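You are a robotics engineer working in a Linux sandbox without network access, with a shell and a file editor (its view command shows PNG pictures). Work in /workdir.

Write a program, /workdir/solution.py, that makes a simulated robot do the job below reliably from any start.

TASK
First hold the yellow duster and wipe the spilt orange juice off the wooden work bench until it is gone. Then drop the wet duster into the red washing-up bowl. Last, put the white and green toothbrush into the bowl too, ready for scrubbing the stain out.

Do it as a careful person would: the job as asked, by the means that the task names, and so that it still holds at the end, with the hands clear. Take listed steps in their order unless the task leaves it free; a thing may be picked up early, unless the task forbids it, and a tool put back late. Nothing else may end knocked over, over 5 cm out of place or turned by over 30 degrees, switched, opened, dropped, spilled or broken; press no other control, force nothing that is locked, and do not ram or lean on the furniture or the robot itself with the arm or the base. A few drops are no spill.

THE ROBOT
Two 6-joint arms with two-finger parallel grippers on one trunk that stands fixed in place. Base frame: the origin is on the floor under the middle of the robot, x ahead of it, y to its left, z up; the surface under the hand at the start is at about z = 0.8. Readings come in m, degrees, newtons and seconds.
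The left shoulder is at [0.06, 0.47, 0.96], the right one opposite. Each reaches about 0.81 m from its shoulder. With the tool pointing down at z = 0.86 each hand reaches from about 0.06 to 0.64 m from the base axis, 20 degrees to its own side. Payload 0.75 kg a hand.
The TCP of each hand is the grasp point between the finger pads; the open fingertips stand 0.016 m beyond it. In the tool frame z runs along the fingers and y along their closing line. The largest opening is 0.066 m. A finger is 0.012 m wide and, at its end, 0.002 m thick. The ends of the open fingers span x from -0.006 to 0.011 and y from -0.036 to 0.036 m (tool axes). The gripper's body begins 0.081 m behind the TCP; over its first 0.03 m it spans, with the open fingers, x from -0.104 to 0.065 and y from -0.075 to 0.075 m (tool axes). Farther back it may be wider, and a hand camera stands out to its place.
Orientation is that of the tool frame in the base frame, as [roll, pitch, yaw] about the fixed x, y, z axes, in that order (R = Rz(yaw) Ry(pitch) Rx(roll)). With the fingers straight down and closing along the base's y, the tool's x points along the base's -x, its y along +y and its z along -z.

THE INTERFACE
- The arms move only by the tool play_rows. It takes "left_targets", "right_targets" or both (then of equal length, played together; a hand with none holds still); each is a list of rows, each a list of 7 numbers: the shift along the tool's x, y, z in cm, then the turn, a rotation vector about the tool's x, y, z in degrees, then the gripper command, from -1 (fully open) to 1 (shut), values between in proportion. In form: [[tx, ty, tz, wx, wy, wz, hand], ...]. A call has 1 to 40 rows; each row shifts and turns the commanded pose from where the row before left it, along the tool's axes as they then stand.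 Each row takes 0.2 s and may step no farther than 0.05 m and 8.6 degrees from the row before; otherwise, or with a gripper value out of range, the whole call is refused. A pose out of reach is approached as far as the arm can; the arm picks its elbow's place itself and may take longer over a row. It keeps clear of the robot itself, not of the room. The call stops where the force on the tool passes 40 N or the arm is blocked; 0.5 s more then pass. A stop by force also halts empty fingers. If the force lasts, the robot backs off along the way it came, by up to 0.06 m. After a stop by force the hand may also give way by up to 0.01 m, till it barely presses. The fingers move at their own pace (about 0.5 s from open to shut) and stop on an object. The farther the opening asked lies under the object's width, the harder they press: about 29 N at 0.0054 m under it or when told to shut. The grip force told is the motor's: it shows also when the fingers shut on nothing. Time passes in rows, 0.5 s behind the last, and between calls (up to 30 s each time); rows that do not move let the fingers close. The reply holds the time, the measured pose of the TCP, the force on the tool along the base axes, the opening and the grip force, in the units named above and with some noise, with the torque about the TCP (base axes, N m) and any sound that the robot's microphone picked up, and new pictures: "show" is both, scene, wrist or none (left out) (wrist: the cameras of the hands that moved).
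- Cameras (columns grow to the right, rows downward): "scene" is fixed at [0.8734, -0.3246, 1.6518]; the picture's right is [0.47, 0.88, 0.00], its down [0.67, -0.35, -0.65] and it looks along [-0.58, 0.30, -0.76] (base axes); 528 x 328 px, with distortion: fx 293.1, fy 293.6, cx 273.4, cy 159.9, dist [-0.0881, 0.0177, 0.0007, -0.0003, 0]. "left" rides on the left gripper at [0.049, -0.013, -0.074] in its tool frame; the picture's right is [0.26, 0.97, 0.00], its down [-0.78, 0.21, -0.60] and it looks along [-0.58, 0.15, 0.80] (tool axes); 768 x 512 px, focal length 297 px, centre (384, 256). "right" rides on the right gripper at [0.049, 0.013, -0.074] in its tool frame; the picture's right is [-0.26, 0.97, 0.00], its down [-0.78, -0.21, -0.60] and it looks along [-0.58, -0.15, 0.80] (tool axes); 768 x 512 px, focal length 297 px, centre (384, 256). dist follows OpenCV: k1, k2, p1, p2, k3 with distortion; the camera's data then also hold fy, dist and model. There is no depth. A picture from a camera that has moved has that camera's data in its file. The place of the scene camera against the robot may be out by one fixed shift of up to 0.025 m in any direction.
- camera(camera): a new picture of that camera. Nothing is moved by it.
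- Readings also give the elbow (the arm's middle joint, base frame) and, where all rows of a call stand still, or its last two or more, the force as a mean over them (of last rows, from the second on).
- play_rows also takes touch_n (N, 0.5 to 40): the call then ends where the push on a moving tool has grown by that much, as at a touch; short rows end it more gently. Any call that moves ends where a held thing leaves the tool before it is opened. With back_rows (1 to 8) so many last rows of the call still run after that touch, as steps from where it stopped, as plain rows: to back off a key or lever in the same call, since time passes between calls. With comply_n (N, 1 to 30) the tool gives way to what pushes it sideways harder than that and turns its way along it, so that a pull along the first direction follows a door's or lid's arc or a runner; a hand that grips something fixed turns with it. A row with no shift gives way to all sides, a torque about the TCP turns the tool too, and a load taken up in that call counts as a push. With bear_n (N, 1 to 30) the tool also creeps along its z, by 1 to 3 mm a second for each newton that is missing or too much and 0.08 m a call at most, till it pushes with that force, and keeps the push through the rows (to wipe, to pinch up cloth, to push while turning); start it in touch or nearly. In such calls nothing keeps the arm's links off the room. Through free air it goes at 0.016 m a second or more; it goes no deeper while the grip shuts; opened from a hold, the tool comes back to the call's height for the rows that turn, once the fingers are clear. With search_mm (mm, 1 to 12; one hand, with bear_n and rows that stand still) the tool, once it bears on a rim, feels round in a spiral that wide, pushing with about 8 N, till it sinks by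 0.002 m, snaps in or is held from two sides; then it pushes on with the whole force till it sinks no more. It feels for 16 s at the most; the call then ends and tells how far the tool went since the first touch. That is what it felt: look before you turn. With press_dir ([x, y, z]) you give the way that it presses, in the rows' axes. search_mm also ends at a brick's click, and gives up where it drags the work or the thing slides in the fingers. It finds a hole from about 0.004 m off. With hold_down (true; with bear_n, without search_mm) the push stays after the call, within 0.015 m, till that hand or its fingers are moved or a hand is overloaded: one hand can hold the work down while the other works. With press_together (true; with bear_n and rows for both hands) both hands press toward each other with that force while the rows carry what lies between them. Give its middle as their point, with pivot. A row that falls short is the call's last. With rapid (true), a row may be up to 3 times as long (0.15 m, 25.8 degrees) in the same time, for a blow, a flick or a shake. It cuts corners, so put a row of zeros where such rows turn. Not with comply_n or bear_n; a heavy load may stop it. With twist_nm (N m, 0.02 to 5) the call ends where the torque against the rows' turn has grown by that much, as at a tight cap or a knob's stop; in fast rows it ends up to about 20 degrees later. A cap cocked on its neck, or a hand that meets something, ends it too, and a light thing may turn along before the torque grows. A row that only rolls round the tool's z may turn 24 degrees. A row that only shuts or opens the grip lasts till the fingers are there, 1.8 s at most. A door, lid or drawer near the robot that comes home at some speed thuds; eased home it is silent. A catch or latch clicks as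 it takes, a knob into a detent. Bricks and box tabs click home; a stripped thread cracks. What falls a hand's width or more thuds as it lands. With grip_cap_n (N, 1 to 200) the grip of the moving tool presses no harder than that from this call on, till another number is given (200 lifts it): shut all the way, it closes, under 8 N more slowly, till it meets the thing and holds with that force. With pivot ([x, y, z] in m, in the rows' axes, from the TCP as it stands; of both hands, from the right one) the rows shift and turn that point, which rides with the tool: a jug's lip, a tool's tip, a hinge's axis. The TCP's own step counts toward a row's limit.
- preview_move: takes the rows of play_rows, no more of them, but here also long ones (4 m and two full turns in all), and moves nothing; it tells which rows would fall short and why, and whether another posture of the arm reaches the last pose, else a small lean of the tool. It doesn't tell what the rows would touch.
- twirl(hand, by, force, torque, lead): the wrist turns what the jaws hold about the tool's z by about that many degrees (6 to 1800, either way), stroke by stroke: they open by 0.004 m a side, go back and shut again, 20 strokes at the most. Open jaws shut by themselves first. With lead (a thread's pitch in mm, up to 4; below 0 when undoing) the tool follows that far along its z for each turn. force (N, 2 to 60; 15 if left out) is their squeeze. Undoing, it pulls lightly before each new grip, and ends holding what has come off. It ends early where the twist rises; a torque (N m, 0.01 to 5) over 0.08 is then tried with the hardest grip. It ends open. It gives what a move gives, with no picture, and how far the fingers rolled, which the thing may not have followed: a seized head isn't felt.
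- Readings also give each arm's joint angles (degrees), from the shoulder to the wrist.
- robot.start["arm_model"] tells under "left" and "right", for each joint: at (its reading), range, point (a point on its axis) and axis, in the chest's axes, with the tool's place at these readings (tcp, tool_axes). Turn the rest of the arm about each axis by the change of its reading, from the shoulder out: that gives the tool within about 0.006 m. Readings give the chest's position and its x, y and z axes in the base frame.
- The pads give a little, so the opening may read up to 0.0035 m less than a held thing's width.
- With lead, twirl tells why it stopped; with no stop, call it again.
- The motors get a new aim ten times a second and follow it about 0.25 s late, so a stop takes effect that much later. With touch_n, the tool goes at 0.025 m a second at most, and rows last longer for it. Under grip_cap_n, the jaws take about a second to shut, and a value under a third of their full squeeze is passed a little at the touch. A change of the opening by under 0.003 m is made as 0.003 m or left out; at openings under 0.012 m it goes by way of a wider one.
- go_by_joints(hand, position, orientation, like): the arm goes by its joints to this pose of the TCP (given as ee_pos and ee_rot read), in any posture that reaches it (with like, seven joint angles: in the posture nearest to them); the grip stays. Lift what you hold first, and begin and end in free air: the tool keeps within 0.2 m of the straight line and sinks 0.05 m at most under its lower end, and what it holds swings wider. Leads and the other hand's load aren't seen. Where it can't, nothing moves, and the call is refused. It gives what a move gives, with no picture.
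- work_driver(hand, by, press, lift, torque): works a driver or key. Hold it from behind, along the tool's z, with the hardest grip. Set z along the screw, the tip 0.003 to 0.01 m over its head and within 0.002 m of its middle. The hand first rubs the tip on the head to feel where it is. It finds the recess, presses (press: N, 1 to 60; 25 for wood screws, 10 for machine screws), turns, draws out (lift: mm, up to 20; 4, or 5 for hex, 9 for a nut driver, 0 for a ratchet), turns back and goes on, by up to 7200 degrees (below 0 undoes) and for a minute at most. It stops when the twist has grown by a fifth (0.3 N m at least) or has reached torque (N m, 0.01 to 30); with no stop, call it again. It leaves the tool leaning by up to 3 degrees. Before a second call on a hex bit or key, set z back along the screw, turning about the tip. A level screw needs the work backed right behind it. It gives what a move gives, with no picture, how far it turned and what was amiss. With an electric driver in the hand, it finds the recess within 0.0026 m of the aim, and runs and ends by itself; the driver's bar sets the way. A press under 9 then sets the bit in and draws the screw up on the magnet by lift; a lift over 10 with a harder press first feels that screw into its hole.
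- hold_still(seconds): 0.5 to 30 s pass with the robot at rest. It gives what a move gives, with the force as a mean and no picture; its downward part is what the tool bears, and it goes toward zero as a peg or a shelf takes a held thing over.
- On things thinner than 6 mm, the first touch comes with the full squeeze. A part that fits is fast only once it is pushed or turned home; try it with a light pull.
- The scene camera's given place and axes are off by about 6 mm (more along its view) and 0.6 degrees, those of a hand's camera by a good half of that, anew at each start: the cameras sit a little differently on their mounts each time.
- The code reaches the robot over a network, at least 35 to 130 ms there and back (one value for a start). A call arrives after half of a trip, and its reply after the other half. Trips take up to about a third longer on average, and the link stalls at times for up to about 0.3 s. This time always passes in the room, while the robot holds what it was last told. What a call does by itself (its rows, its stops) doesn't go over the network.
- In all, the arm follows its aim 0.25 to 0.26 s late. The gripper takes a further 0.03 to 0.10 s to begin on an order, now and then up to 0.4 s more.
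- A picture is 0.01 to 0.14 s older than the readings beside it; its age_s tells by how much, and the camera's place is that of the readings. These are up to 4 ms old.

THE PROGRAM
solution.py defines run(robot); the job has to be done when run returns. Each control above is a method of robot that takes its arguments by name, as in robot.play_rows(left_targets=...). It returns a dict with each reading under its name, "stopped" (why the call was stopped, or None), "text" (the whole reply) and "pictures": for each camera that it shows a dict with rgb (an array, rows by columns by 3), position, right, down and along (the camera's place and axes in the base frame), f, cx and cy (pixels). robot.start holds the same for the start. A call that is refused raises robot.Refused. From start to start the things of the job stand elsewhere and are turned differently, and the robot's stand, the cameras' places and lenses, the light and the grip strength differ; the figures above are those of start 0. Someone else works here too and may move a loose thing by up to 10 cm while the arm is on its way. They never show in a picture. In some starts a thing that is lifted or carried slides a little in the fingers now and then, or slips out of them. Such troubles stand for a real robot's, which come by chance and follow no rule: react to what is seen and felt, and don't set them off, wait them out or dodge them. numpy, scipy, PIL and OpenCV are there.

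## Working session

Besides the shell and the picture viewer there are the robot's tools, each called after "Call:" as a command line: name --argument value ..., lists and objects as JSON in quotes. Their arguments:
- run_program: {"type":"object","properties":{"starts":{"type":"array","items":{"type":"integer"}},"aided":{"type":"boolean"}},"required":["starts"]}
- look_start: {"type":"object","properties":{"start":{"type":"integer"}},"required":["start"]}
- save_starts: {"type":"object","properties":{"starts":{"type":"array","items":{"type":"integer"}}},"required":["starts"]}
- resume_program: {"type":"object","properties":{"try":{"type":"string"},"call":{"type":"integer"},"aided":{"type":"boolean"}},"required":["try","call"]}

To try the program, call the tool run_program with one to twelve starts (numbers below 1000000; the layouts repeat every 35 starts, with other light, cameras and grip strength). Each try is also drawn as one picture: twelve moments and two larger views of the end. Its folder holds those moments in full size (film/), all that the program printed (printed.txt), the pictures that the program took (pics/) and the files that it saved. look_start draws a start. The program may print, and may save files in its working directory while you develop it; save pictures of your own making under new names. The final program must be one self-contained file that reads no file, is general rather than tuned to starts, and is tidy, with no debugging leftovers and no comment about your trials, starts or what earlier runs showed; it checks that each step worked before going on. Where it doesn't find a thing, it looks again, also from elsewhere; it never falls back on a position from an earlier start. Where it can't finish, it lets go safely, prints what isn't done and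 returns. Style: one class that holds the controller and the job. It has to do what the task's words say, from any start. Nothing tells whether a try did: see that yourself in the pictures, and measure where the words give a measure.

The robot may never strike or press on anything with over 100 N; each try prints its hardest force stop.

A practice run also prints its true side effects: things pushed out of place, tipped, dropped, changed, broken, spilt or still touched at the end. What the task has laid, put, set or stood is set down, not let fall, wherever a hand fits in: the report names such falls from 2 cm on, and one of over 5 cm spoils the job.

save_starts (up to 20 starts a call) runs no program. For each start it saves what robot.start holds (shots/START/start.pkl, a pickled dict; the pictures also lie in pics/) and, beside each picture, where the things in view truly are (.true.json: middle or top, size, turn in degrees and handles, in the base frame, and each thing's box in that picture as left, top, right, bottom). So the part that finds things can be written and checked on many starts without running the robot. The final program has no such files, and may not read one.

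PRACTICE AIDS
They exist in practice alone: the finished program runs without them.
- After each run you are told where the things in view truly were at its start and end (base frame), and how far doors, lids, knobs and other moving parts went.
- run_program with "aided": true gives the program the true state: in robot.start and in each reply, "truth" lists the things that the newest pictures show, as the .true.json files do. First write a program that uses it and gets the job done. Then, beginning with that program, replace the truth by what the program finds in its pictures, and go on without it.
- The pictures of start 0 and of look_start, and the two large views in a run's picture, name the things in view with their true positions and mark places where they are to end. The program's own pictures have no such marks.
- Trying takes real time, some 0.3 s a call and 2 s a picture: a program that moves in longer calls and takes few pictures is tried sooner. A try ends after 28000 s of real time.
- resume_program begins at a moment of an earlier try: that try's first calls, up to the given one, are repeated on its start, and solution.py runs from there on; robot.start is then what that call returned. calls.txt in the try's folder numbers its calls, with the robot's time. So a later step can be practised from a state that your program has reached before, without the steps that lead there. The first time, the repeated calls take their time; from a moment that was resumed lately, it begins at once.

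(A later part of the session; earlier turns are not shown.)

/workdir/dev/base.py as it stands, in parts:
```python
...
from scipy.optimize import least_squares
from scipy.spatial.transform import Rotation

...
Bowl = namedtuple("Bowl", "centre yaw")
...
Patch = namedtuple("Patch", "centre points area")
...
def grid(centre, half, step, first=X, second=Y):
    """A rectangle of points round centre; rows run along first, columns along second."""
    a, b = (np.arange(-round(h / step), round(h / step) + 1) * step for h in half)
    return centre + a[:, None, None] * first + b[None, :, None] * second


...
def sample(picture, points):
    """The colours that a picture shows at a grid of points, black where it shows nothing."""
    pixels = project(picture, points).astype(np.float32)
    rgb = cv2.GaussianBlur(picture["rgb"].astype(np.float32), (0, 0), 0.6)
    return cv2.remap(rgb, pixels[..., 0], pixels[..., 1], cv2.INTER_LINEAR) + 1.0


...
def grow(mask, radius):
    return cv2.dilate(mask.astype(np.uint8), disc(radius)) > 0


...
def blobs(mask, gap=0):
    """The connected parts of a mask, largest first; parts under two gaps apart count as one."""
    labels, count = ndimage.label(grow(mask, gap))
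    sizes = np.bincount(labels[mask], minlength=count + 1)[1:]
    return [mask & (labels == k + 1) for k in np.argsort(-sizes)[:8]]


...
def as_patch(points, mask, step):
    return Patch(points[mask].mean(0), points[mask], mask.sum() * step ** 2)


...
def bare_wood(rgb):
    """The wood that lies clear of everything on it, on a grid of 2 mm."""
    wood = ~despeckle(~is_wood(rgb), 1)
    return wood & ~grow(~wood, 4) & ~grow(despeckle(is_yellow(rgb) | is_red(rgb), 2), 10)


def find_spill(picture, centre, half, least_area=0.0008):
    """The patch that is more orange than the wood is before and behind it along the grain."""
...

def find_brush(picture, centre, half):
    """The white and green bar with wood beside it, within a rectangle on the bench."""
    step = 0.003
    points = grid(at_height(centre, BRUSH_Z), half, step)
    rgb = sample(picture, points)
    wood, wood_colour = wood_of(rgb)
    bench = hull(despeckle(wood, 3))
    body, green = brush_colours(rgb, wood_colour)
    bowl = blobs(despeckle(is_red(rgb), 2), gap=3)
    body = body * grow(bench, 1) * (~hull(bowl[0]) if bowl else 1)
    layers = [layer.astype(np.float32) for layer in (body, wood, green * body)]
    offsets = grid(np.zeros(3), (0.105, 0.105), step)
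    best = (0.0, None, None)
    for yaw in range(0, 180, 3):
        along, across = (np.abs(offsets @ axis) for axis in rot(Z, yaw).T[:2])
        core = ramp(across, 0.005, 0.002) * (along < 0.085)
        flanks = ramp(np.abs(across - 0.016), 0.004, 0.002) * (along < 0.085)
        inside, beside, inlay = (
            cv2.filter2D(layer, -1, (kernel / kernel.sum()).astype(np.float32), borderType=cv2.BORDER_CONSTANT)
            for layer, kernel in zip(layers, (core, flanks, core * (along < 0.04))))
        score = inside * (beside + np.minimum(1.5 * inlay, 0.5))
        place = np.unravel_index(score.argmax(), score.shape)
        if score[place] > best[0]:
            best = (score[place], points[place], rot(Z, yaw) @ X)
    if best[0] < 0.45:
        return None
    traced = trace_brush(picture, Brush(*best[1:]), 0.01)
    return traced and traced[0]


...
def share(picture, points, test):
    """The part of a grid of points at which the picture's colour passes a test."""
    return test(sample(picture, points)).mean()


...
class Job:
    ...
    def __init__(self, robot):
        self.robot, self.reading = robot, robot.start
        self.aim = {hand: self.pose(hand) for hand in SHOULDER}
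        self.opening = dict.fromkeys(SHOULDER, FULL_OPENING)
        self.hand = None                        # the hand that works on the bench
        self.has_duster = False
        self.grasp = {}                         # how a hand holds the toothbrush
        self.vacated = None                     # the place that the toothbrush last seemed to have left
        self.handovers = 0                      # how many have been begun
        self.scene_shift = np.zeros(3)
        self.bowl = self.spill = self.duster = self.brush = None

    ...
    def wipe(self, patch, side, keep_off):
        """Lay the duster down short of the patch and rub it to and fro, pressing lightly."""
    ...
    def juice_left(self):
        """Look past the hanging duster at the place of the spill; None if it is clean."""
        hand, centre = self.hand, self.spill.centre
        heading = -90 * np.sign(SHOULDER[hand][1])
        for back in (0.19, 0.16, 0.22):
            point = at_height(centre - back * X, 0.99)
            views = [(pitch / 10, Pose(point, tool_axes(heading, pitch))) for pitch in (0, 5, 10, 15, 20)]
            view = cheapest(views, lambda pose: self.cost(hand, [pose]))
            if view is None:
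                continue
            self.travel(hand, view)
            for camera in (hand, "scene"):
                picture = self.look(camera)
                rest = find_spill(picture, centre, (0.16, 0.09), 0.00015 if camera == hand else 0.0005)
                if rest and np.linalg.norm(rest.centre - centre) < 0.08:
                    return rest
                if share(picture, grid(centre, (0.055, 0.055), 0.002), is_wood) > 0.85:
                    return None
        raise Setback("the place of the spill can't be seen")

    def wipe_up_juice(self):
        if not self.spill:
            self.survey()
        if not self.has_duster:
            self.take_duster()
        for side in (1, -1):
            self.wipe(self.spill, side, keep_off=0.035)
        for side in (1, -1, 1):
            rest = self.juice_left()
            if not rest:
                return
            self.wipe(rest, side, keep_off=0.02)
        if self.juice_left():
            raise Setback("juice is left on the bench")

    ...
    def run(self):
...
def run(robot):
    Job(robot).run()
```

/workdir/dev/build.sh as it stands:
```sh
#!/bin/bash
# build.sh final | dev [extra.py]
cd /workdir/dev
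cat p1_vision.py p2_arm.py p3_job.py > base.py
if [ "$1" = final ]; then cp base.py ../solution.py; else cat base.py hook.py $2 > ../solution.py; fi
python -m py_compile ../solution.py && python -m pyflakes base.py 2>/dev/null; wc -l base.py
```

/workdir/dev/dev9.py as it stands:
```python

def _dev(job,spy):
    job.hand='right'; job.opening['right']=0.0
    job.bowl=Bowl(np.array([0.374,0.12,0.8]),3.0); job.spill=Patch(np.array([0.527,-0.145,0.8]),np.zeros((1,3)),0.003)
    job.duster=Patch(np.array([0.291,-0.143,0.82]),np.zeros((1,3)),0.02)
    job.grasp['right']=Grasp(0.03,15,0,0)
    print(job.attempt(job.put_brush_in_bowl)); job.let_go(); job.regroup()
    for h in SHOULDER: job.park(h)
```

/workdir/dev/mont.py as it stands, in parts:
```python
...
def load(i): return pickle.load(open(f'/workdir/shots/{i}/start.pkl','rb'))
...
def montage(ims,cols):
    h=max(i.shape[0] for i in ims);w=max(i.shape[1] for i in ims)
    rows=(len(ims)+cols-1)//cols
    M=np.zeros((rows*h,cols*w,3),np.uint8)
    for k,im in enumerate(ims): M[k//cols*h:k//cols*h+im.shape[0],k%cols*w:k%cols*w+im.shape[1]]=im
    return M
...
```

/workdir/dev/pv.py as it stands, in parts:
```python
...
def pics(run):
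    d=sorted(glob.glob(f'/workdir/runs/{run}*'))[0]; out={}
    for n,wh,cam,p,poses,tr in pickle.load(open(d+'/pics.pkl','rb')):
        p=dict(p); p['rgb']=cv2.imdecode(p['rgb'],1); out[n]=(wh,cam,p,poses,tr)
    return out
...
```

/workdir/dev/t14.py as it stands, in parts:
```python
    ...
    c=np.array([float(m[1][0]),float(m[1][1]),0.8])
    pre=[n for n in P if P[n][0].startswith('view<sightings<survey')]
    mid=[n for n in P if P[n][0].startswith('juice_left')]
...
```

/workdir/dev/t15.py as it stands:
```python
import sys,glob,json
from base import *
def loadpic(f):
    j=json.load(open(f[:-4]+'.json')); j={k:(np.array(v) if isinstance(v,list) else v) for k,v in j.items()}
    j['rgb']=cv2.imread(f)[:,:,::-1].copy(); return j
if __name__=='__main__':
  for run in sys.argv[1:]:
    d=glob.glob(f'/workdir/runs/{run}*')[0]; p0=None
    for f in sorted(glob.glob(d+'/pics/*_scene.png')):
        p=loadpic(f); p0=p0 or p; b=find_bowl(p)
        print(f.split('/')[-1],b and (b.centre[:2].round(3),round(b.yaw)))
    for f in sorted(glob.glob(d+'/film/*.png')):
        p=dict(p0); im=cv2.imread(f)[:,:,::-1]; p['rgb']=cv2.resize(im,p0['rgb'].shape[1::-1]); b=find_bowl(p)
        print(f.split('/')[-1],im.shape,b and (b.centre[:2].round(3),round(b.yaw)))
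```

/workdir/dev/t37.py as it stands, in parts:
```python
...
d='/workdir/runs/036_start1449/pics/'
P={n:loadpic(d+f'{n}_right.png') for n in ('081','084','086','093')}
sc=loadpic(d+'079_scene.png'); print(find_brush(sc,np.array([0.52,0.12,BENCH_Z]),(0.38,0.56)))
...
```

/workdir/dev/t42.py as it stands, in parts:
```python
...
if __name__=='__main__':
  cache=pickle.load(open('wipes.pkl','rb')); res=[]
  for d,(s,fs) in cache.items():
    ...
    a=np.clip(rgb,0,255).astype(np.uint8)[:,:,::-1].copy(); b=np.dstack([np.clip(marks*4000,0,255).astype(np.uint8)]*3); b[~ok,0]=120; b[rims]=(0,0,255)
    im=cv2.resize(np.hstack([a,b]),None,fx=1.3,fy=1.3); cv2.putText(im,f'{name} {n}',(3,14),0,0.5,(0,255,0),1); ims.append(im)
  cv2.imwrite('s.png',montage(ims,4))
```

View /workdir/dev/s.png

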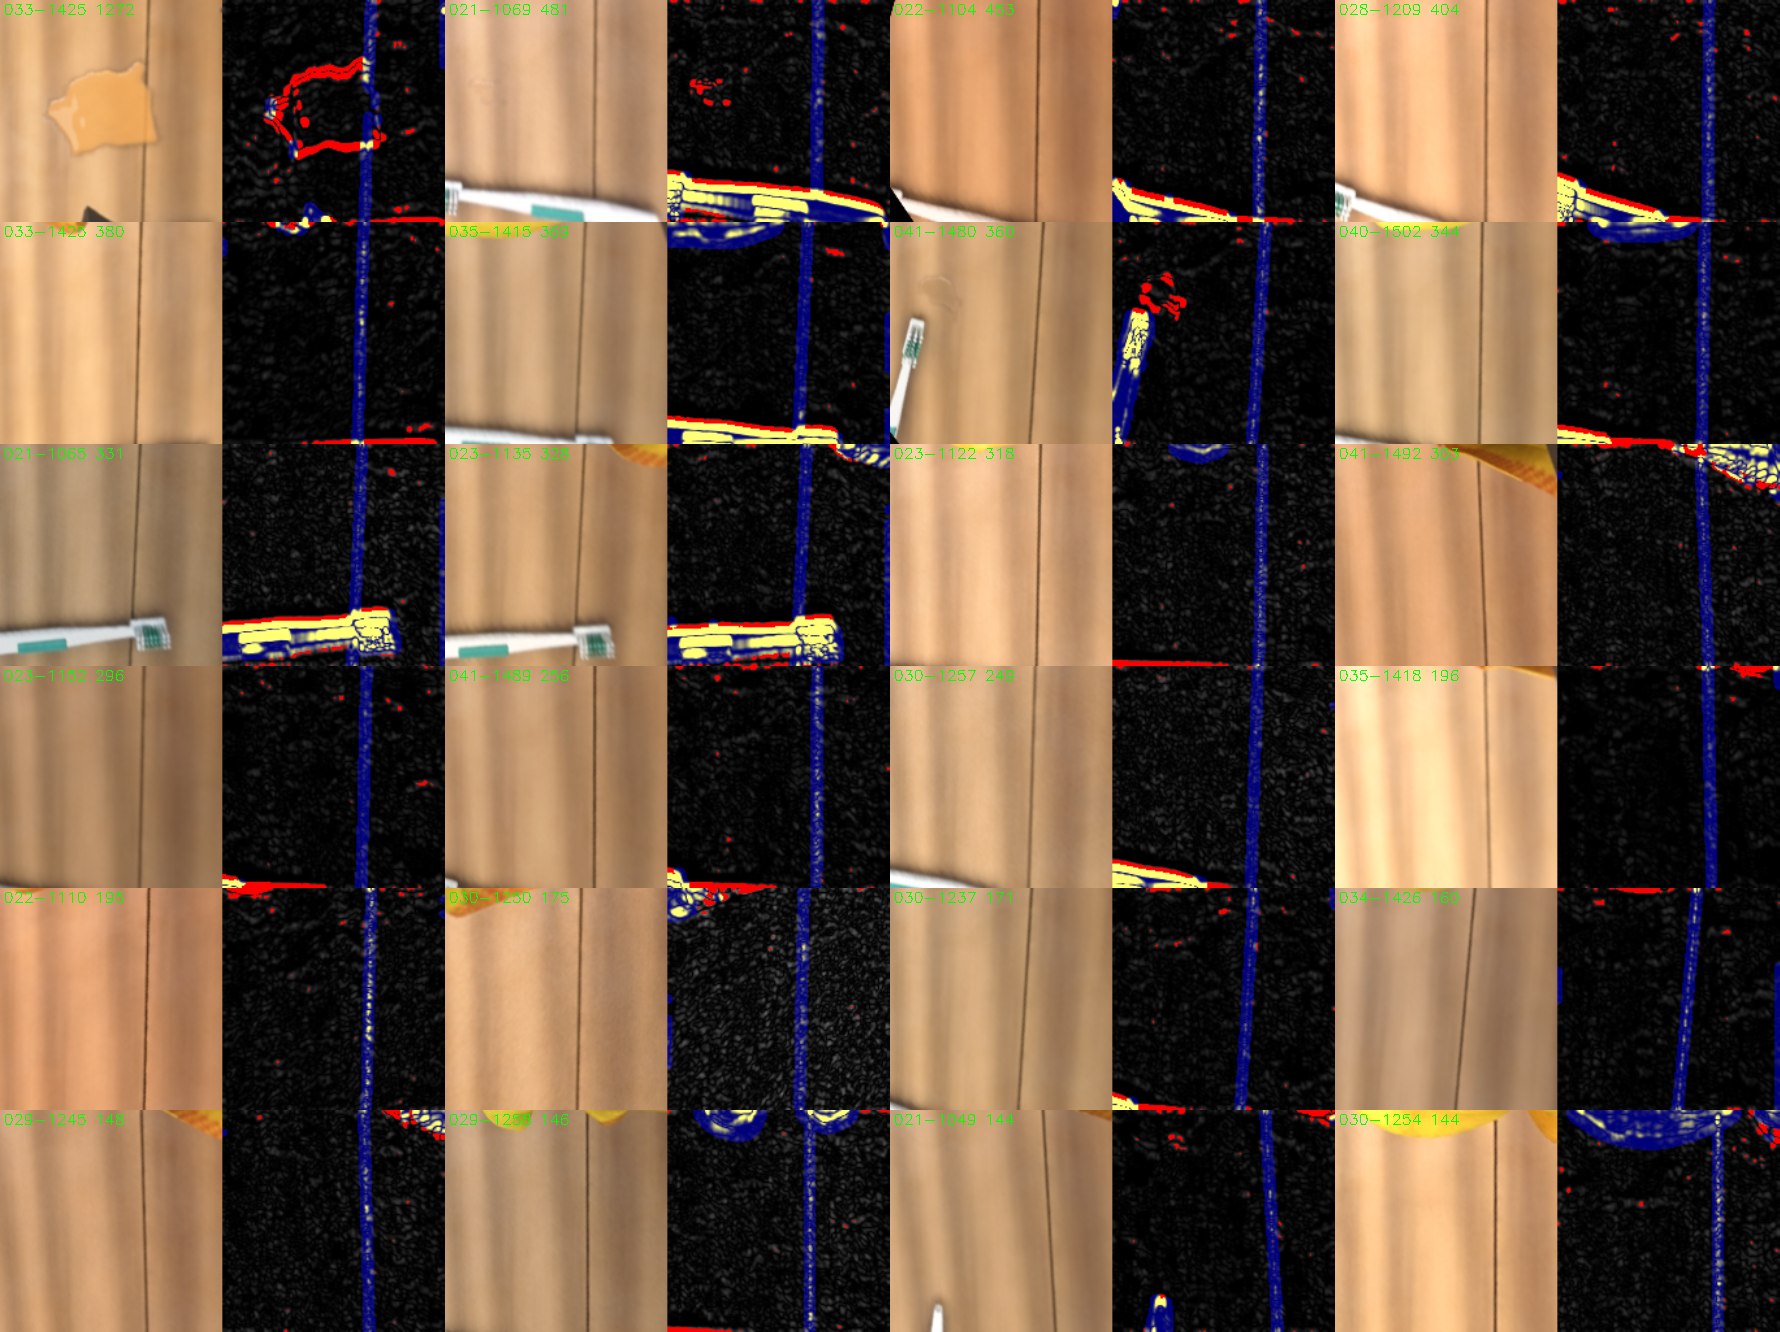

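```bash
cd /workdir/dev; python - <<'EOF'
s=open('p1_vision.py').read()
old="def find_brush(picture, centre, half):"
new='''def find_film(picture, spill):
    """A rest of the spill that is too thin to show its colour, but whose rim breaks the even grain."""
    step = 0.001
    points = grid(spill.centre, (0.09, 0.09), step)
    rgb = sample(picture, points)
    light = np.log(rgb.mean(-1) + 8)
    grain = ndimage.median_filter(light, (17, 1))
    seams = grain < ndimage.median_filter(grain, (1, 9)) - 0.04
    marks = np.abs(cv2.GaussianBlur(light - grain, (0, 0), 0.8))
    wetted = KDTree(spill.points).query(points)[0] < 0.02
    rims = (marks > max(0.012, 7.5 * np.median(marks))) & wetted & ~grow(seams | ~bare_wood(rgb), 4)
    parts = blobs(rims, gap=6)
    return as_patch(points, parts[0], step) if parts and parts[0].sum() > 50 else None


'''+old
assert s.count(old)==1; s=s.replace(old,new)
s=s.replace("from scipy.spatial.transform import Rotation","from scipy.spatial import KDTree\nfrom scipy.spatial.transform import Rotation")
open('p1_vision.py','w').write(s)
EOF
cat p1_vision.py p2_arm.py p3_job.py > base.py; cat > t43.py <<'EOF'
import sys,pickle,time,inspect,base
from base import *
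from t15 import loadpic
from mont import montage
exec(inspect.getsource(find_film).replace("    return as_patch(points, parts[0], step) if parts and parts[0].sum() > 50 else None","    return rgb,marks,rims,wetted&~grow(seams | ~bare_wood(rgb), 4),(parts[0].sum() if parts else 0)"))
cache=pickle.load(open('wipes.pkl','rb')); res=[]; t=time.process_time()
for d,(s,fs) in cache.items():
    if not s: continue
    sp=Patch(*s[0])
    for f in fs:
        rgb,marks,rims,ok,n=find_film(loadpic(f),sp)
        res.append((n,d[-13:].replace('_start','-'),rgb,marks,rims,ok))
print((time.process_time()-t)/len(res),len(res))
res.sort(key=lambda r:-r[0]); print([(int(r[0]),r[1]) for r in res[:30]])
ims=[]
for n,name,rgb,marks,rims,ok in res[:12]:
    a=np.clip(rgb,0,255).astype(np.uint8)[:,:,::-1].copy(); b=np.dstack([np.clip(marks*4000,0,255).astype(np.uint8)]*3); b[~ok,0]=120; b[rims]=(0,0,255)
    im=cv2.resize(np.hstack([a,b]),None,fx=1.3,fy=1.3); cv2.putText(im,f'{name} {n}',(3,14),0,0.5,(0,255,0),1); ims.append(im)
cv2.imwrite('s.png',montage(ims,3))
EOF
python t43.py
```

```text
0.037585521937931035 145
[(1184, '033-1425'), (163, '041-1480'), (79, '021-1069'), (24, '041-1486'), (17, '035-1408'), (15, '022-1091'), (12, '027-1167'), (12, '040-1482'), (11, '041-1498'), (10, '023-1121'), (10, '033-1411'), (9, '023-1131'), (9, '033-1413'), (9, '033-1425'), (8, '028-1216'), (8, '036-1442'), (7, '021-1053'), (7, '023-1147'), (7, '028-1197'), (7, '029-1239'), (7, '035-1401'), (7, '035-1404'), (7, '035-1410'), (7, '041-1489'), (6, '021-1048'), (6, '021-1057'), (6, '028-1209'), (6, '028-1219'), (6, '035-1427'), (6, '036-1441')]
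```

View /workdir/dev/s.png

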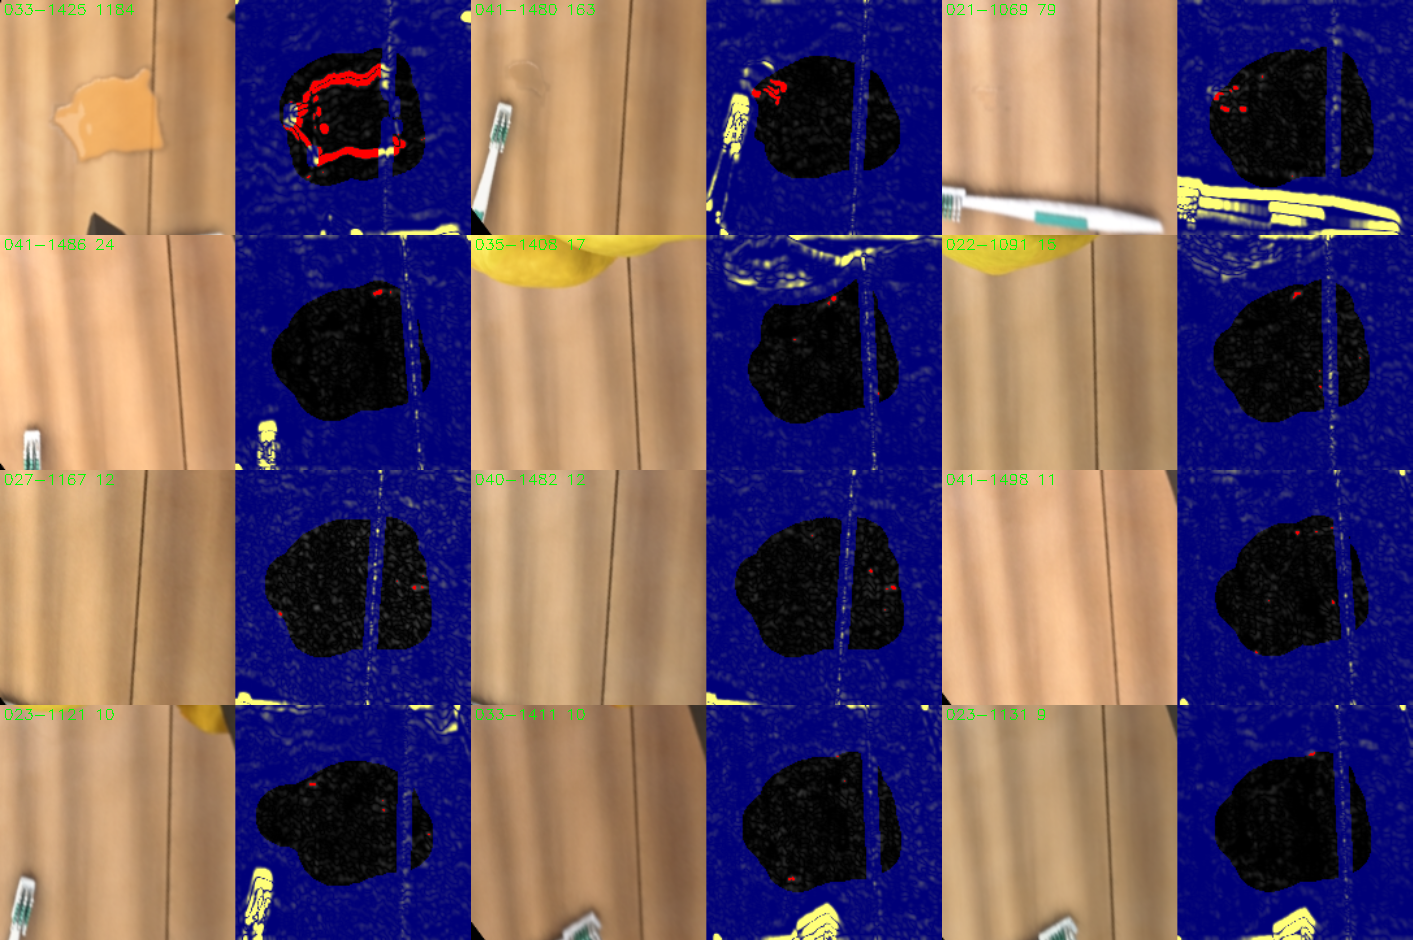

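```bash
cd /workdir/dev; sed -i 's/query(points)\[0\] < 0.02/query(points)[0] < 0.035/; s/points = grid(spill.centre, (0.09, 0.09), step)/points = grid(spill.centre, (0.11, 0.11), step)/; s/~grow(seams | ~bare_wood(rgb), 4)/~grow(seams | ~bare_wood(rgb), 5)/' p1_vision.py; sed -i 's/bare_wood(rgb), 4)/bare_wood(rgb), 5)/' t43.py; cat p1_vision.py p2_arm.py p3_job.py > base.py; python t43.py
```

```text
0.04732423105517242 145
[(1062, '033-1425'), (315, '041-1480'), (136, '021-1069'), (89, '035-1410'), (51, '027-1171'), (40, '033-1413'), (38, '021-1056'), (30, '040-1490'), (29, '036-1461'), (27, '021-1053'), (27, '036-1441'), (25, '022-1104'), (25, '041-1486'), (24, '030-1356'), (24, '033-1403'), (22, '036-1440'), (21, '021-1061'), (19, '023-1131'), (19, '023-1152'), (19, '028-1193'), (18, '027-1167'), (17, '022-1091'), (17, '033-1420'), (17, '035-1408'), (16, '029-1286'), (16, '033-1424'), (16, '037-1449'), (16, '040-1482'), (16, '041-1504'), (15, '041-1483')]
```

View /workdir/dev/s.png

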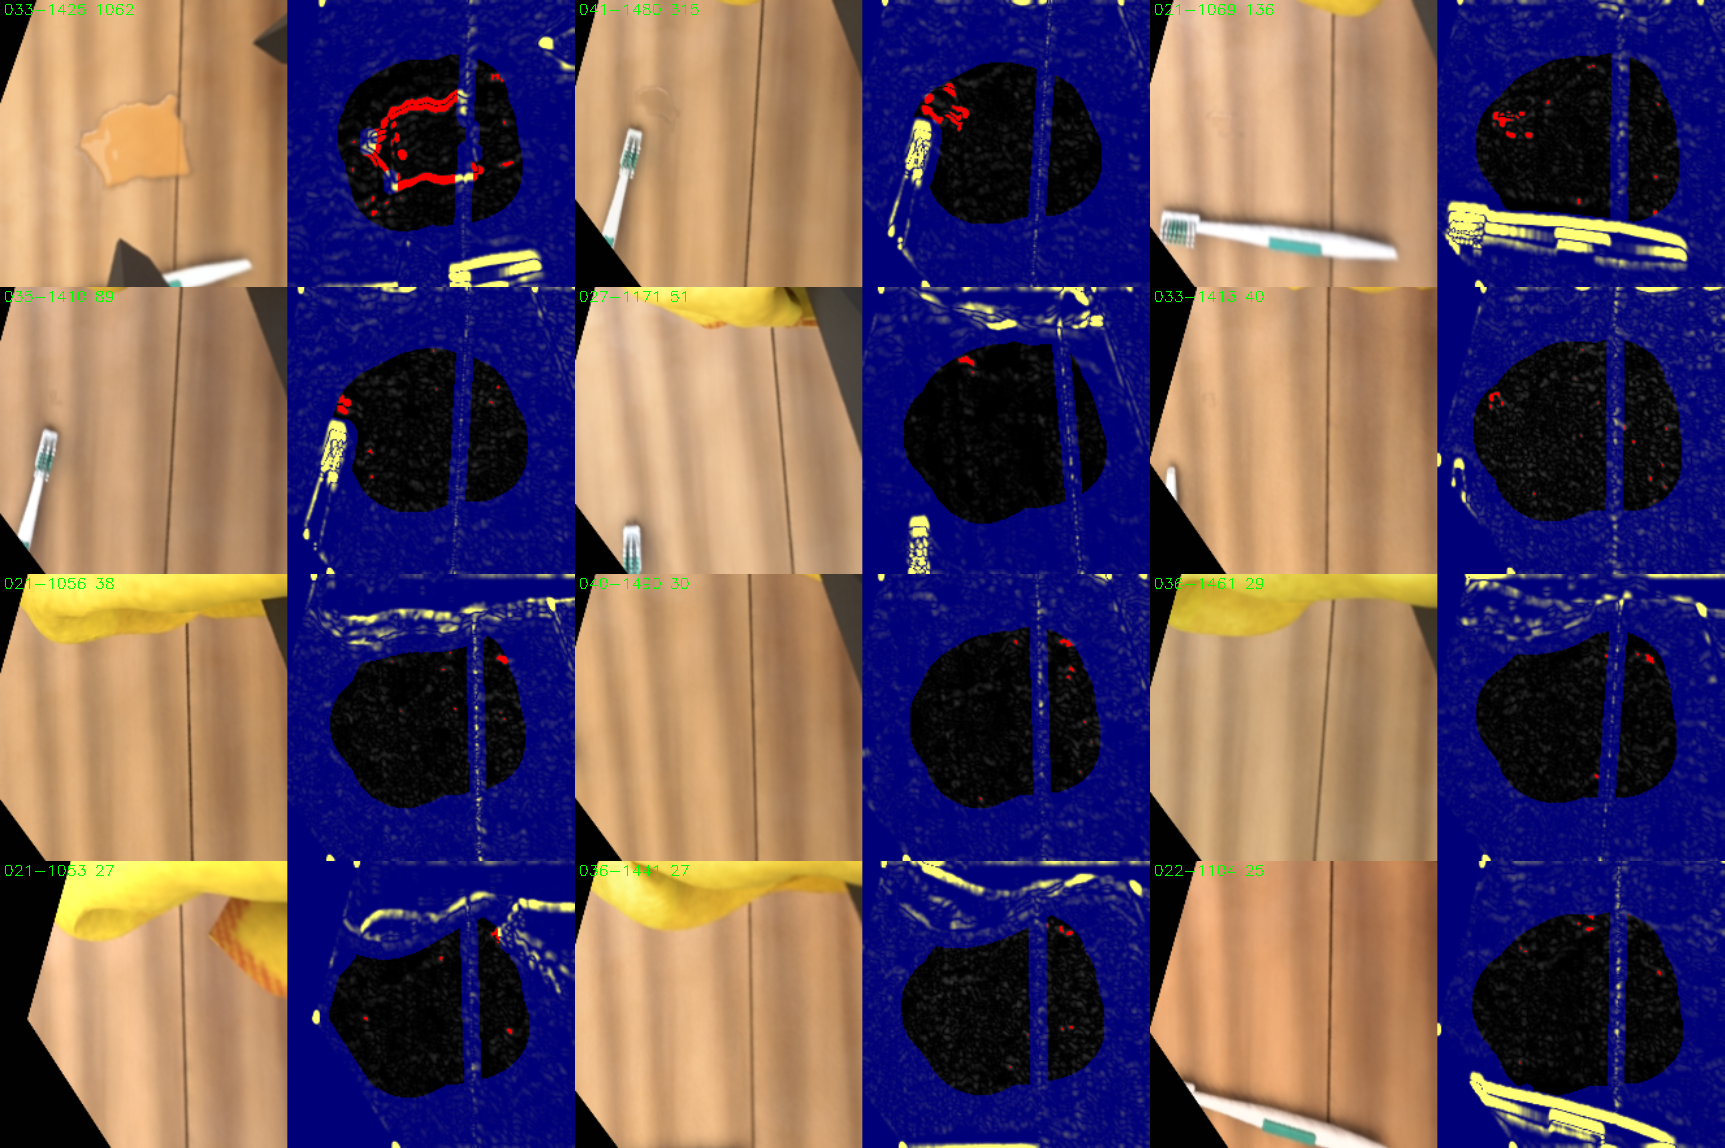

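```bash
cd /workdir/dev; python - <<'EOF'
s=open('p1_vision.py').read()
assert "parts[0].sum() > 50 else None" in s
s=s.replace("parts[0].sum() > 50 else None","parts[0].sum() > 70 else None")
s=s.replace('"""The wood that lies clear of everything on it, on a grid of 2 mm."""','"""The wood that lies some grid steps clear of everything on it."""')
open('p1_vision.py','w').write(s)
s=open('p3_job.py').read()
def rep(a,b):
    global s
    assert s.count(a)==1,a
    s=s.replace(a,b)
rep("        self.handovers = 0                      # how many have been begun\n","        self.rewipes = self.handovers = 0       # how many have been begun\n")
rep("""                    return rest
                if share(""","""                    return rest
                # A colourless mark that withstands three more wipes belongs to the wood.
                film = camera == hand and self.rewipes < 3 and find_film(picture, self.spill)
                if film:
                    return film
                if share(""")
rep("""                return
            self.wipe(rest, side, keep_off=0.02)
""","""                return
            self.rewipes += 1
            self.wipe(rest, side, keep_off=0.02)
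""")
open('p3_job.py','w').write(s)
from base import *
from t15 import loadpic
d='/workdir/runs/041_start1480/pics/'
ps=[find_spill(loadpic(d+f'{n}_right.png'),np.array([0.58,-0.15,0.8]),(0.19,0.17)) for n in ('007','010','012','015')]
ps=[p for p in ps if p]; print([(p.centre.round(3),p.area) for p in ps])
big=max(ps,key=lambda p:p.area); pts=np.vstack([p.points for p in ps])[::5].round(3)
open('dev10.py','w').write(f'''
def _dev(job,spy):
    self=job; job.hand='right'; job.opening['right']=0.0; job.has_duster=True
    job.bowl=Bowl(np.array([0.47,0.12,0.8]),90.0); job.spill=Patch(np.array({big.centre.round(3).tolist()}),np.array({pts.tolist()}),0.003)
    job.duster=Patch(np.array([0.341,-0.143,0.82]),np.zeros((1,3)),0.02)
    for side in (1, -1, 1):
        rest = self.juice_left(); print(rest and (rest.centre.round(3),rest.area))
        if not rest: break
        self.rewipes += 1
        self.wipe(rest, side, keep_off=0.02)
    job.wipe_up_juice=lambda: None
    job.run()
''')
EOF
./build.sh dev dev10.py
```

```text
[(array([ 0.578, -0.146,  0.8  ]), np.float64(0.002796)), (array([ 0.577, -0.148,  0.8  ]), np.float64(0.002624)), (array([ 0.579, -0.144,  0.8  ]), np.float64(0.0030919999999999997)), (array([ 0.573, -0.154,  0.8  ]), np.float64(0.002516))]
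1296 base.py
```

Call:
resume_program --try "041_start1480" --call 54

```text
start 1480: the program ran to its end; ended at 189 s after 74 calls; force stops 1, the hardest at 40 N; side effects: none; picture: runs/042_start1480/film.png
truly, at the start (base frame, m): yellow duster middle [0.341, -0.143, 0.814], its own corners [[0.444, -0.111, 0.802], [0.418, -0.18, 0.81], [0.226, -0.209, 0.788], [0.326, -0.047, 0.801]], 32% lying open; washing up bowl middle [0.47, 0.12, 0.875], turned -90.0 degrees; old toothbrush middle [0.679, -0.233, 0.808], turned 169.0 degrees; clothes peg middle [0.32, 0.36, 0.805], turned -111.0 degrees
truly, at the end (base frame, m): yellow duster middle [0.477, 0.124, 0.823], its own corners [[0.566, 0.17, 0.816], [0.459, 0.11, 0.805], [0.405, 0.071, 0.814], [0.423, 0.188, 0.808]], 21% lying open; washing up bowl middle [0.47, 0.12, 0.875], turned -90.0 degrees; old toothbrush middle [0.507, 0.132, 0.851], turned -59.0 degrees
truly, parts that move: left bench drawer slides from 0 (shut) to 320 (open) mm: 0 at the start, 0 to 0 on the way, 0 at the end; middle bench drawer slides from 0 (shut) to 320 (open) mm: 0 at the start, 0 to 0 on the way, 0 at the end
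[2 t82.8] (array([ 0.558, -0.189,  0.8  ]), np.float64(0.000326))
[18 t109.2] None
[18 t109.2] Done: wipe up the juice
[25 t122.2] Done: drop the duster into the bowl
[69 t182.4] Done: put the toothbrush into the bowl
```

```bash
cd /workdir/dev; grep -n "STOP" ../runs/042_start1480/log.txt | cut -c1-330; sed -n 1,32p ../runs/042_start1480/log.txt | cut -c1-150; ls ../runs/042_start1480/pics | grep png | tr '\n' ' '; cat > t44.py <<'EOF'
import pickle
from base import *
from mont import montage
P=pickle.load(open('/workdir/runs/042_start1480/pics.pkl','rb')); ims=[]
for n,wh,cam,p,_,_ in P:
    if cam=='right' and (wh.startswith('juice') or wh.startswith('view<sight')):
        p=dict(p); p['rgb']=cv2.imdecode(p['rgb'],1)
        im=np.clip(sample(p,grid(np.array([0.579,-0.16,0.8]),(0.12,0.11),0.0005)),0,255).astype(np.uint8)[:,:,::-1].copy(); cv2.putText(im,f'{n} {wh}',(3,14),0,0.5,(0,255,0),1); ims.append(im)
cv2.imwrite('s.png',montage(ims,3))
EOF
python t44.py
```

```text
72:40 grip<pick<take_brush R2 t137.0 [655,-233,818] F[-2,0,0] w21.9 q[27,52,60,-24,44,56] STOP=stopped in row 1 (right hand): the force on the tool passed its limit at 40 N (the readings are from after the stop); the commanded pose is now the measured one []
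      cheapest -> Pose([ 0.389 -0.144  0.99 ],z[ 0.  0. -1.],h90)
1 travel<juice_left<_dev R12 t82.8 [381,-147,1003] F[-12,-14,-7] w6.0 q[45,18,76,0,84,-44]
2 juice_left<_dev right
      find_spill -> None
#### (array([ 0.558, -0.189,  0.8  ]), np.float64(0.000326))
3 wipe<_dev scene
      find_brush -> Brush([ 0.691 -0.228  0.806],168)
      cheapest -> (Pose([ 0.461 -0.19   0.976],z[ 0.35  0.2  -0.91],h29),Pose([ 0.511 -0.19   0.816],z[ 0.35  0.2  -0.91],h29),Pose([ 0.591 -0.19   0.
4 travel<wipe<_dev R9 t86.6 [454,-188,974] F[15,12,2] w6.0 q[37,12,95,-4,51,8]
5 glide<wipe<_dev R8 t88.7 [506,-191,842] F[-14,-8,4] w6.0 q[32,29,96,-2,30,4]
6 grip<wipe<_dev R7b t90.7 [511,-188,830] F[-7,-5,8] w6.0 q[32,30,96,-2,28,4]
7 wipe<_dev R6b t92.5 [589,-185,829] F[-20,-8,6] w6.0 q[28,42,75,2,37,-3]
8 wipe<_dev R6b t94.2 [522,-178,828] F[18,7,9] w6.0 q[33,33,93,-4,28,6]
9 wipe<_dev R6b t96.0 [595,-160,829] F[-19,-10,6] w6.0 q[30,46,68,0,40,0]
10 wipe<_dev R6b t97.7 [522,-164,828] F[17,8,10] w6.0 q[34,34,91,-5,28,9]
11 wipe<_dev R6b t99.5 [589,-183,828] F[-19,-7,7] w6.0 q[28,42,75,2,37,-3]
12 wipe<_dev R6b t101.2 [521,-201,828] F[18,6,10] w6.0 q[30,31,97,-1,25,2]
13 wipe<_dev R5b t102.8 [578,-199,828] F[-18,-7,8] w6.0 q[27,39,80,2,34,-4]
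14 wipe<_dev R5b t104.3 [522,-214,828] F[18,8,9] w6.0 q[29,30,98,0,25,-1]
15 glide<wipe<_dev R2 t105.3 [508,-193,836] F[-8,-7,-3] w6.0 q[32,30,96,-2,30,4]
16 glide<wipe<_dev R5 t106.8 [457,-194,953] F[1,0,-9] w6.0 q[36,12,98,-4,47,8]
      cheapest -> Pose([ 0.389 -0.144  0.99 ],z[ 0.  0. -1.],h90)
17 travel<juice_left<_dev R9 t109.2 [385,-148,986] F[-13,-13,-6] w6.0 q[45,19,78,-1,82,-44]
18 juice_left<_dev right
      find_spill -> None
      share -> 1
#### None
#### Done: wipe up the juice
19 refit_bowl<release_over_bowl<drop_duster scene
      find_bowl -> Bowl([0.485 0.121],91)
      cheapest -> Pose([0.469 0.099 1.009],z[ 0.48  0.67 -0.57],h54)
20 travel<release_over_bowl<drop_duster R37 t117.5 [463,96,1003] F[-13,-20,-2] w6.0 q[55,39,59,-2,27,1]
071_right.png 072_scene.png 091_right.png 092_scene.png 096_scene.png 099_right.png 100_scene.png 101_scene.png 103_right.png 106_right.png 108_right.png 114_right.png 125_left.png 128_left.png 139_scene.png 149_left.png 
```

View /workdir/dev/s.png

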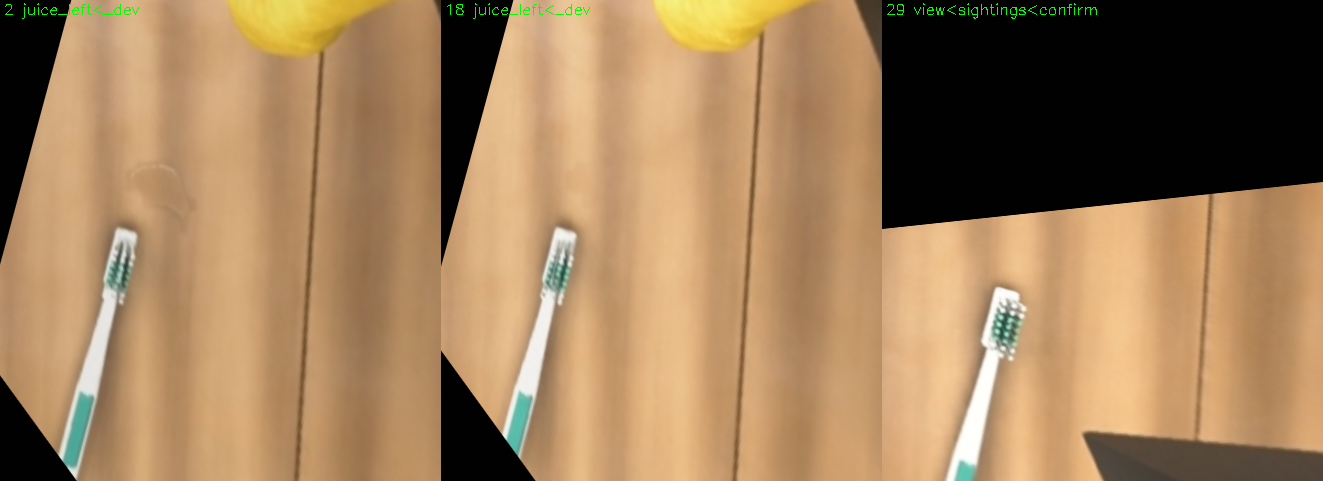

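```bash
cd /workdir/dev; ./build.sh final; cp ../solution.py final_v8.py; md5sum ../solution.py; diff final_v7.py final_v8.py; awk 'length>120' ../solution.py | wc -l; grep -n "open(\|pickle\|truth\|_dev" ../solution.py
```

```text
1296 base.py
23b9a834150fbfbd8cb0861923cf3a38  ../solution.py
9a10
> from scipy.spatial import KDTree
238c239
<     """The wood that lies clear of everything on it, on a grid of 2 mm."""
---
>     """The wood that lies some grid steps clear of everything on it."""
265a267,281
> def find_film(picture, spill):
>     """A rest of the spill that is too thin to show its colour, but whose rim breaks the even grain."""
>     step = 0.001
>     points = grid(spill.centre, (0.11, 0.11), step)
>     rgb = sample(picture, points)
>     light = np.log(rgb.mean(-1) + 8)
>     grain = ndimage.median_filter(light, (17, 1))
>     seams = grain < ndimage.median_filter(grain, (1, 9)) - 0.04
>     marks = np.abs(cv2.GaussianBlur(light - grain, (0, 0), 0.8))
>     wetted = KDTree(spill.points).query(points)[0] < 0.035
>     rims = (marks > max(0.012, 7.5 * np.median(marks))) & wetted & ~grow(seams | ~bare_wood(rgb), 5)
>     parts = blobs(rims, gap=6)
>     return as_patch(points, parts[0], step) if parts and parts[0].sum() > 70 else None
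> 
> 
533c549
<         self.handovers = 0                      # how many have been begun
---
>         self.rewipes = self.handovers = 0       # how many have been begun
915a932,935
>                 # A colourless mark that withstands three more wipes belongs to the wood.
>                 film = camera == hand and self.rewipes < 3 and find_film(picture, self.spill)
>                 if film:
>                     return film
930a951
>             self.rewipes += 1
0
```

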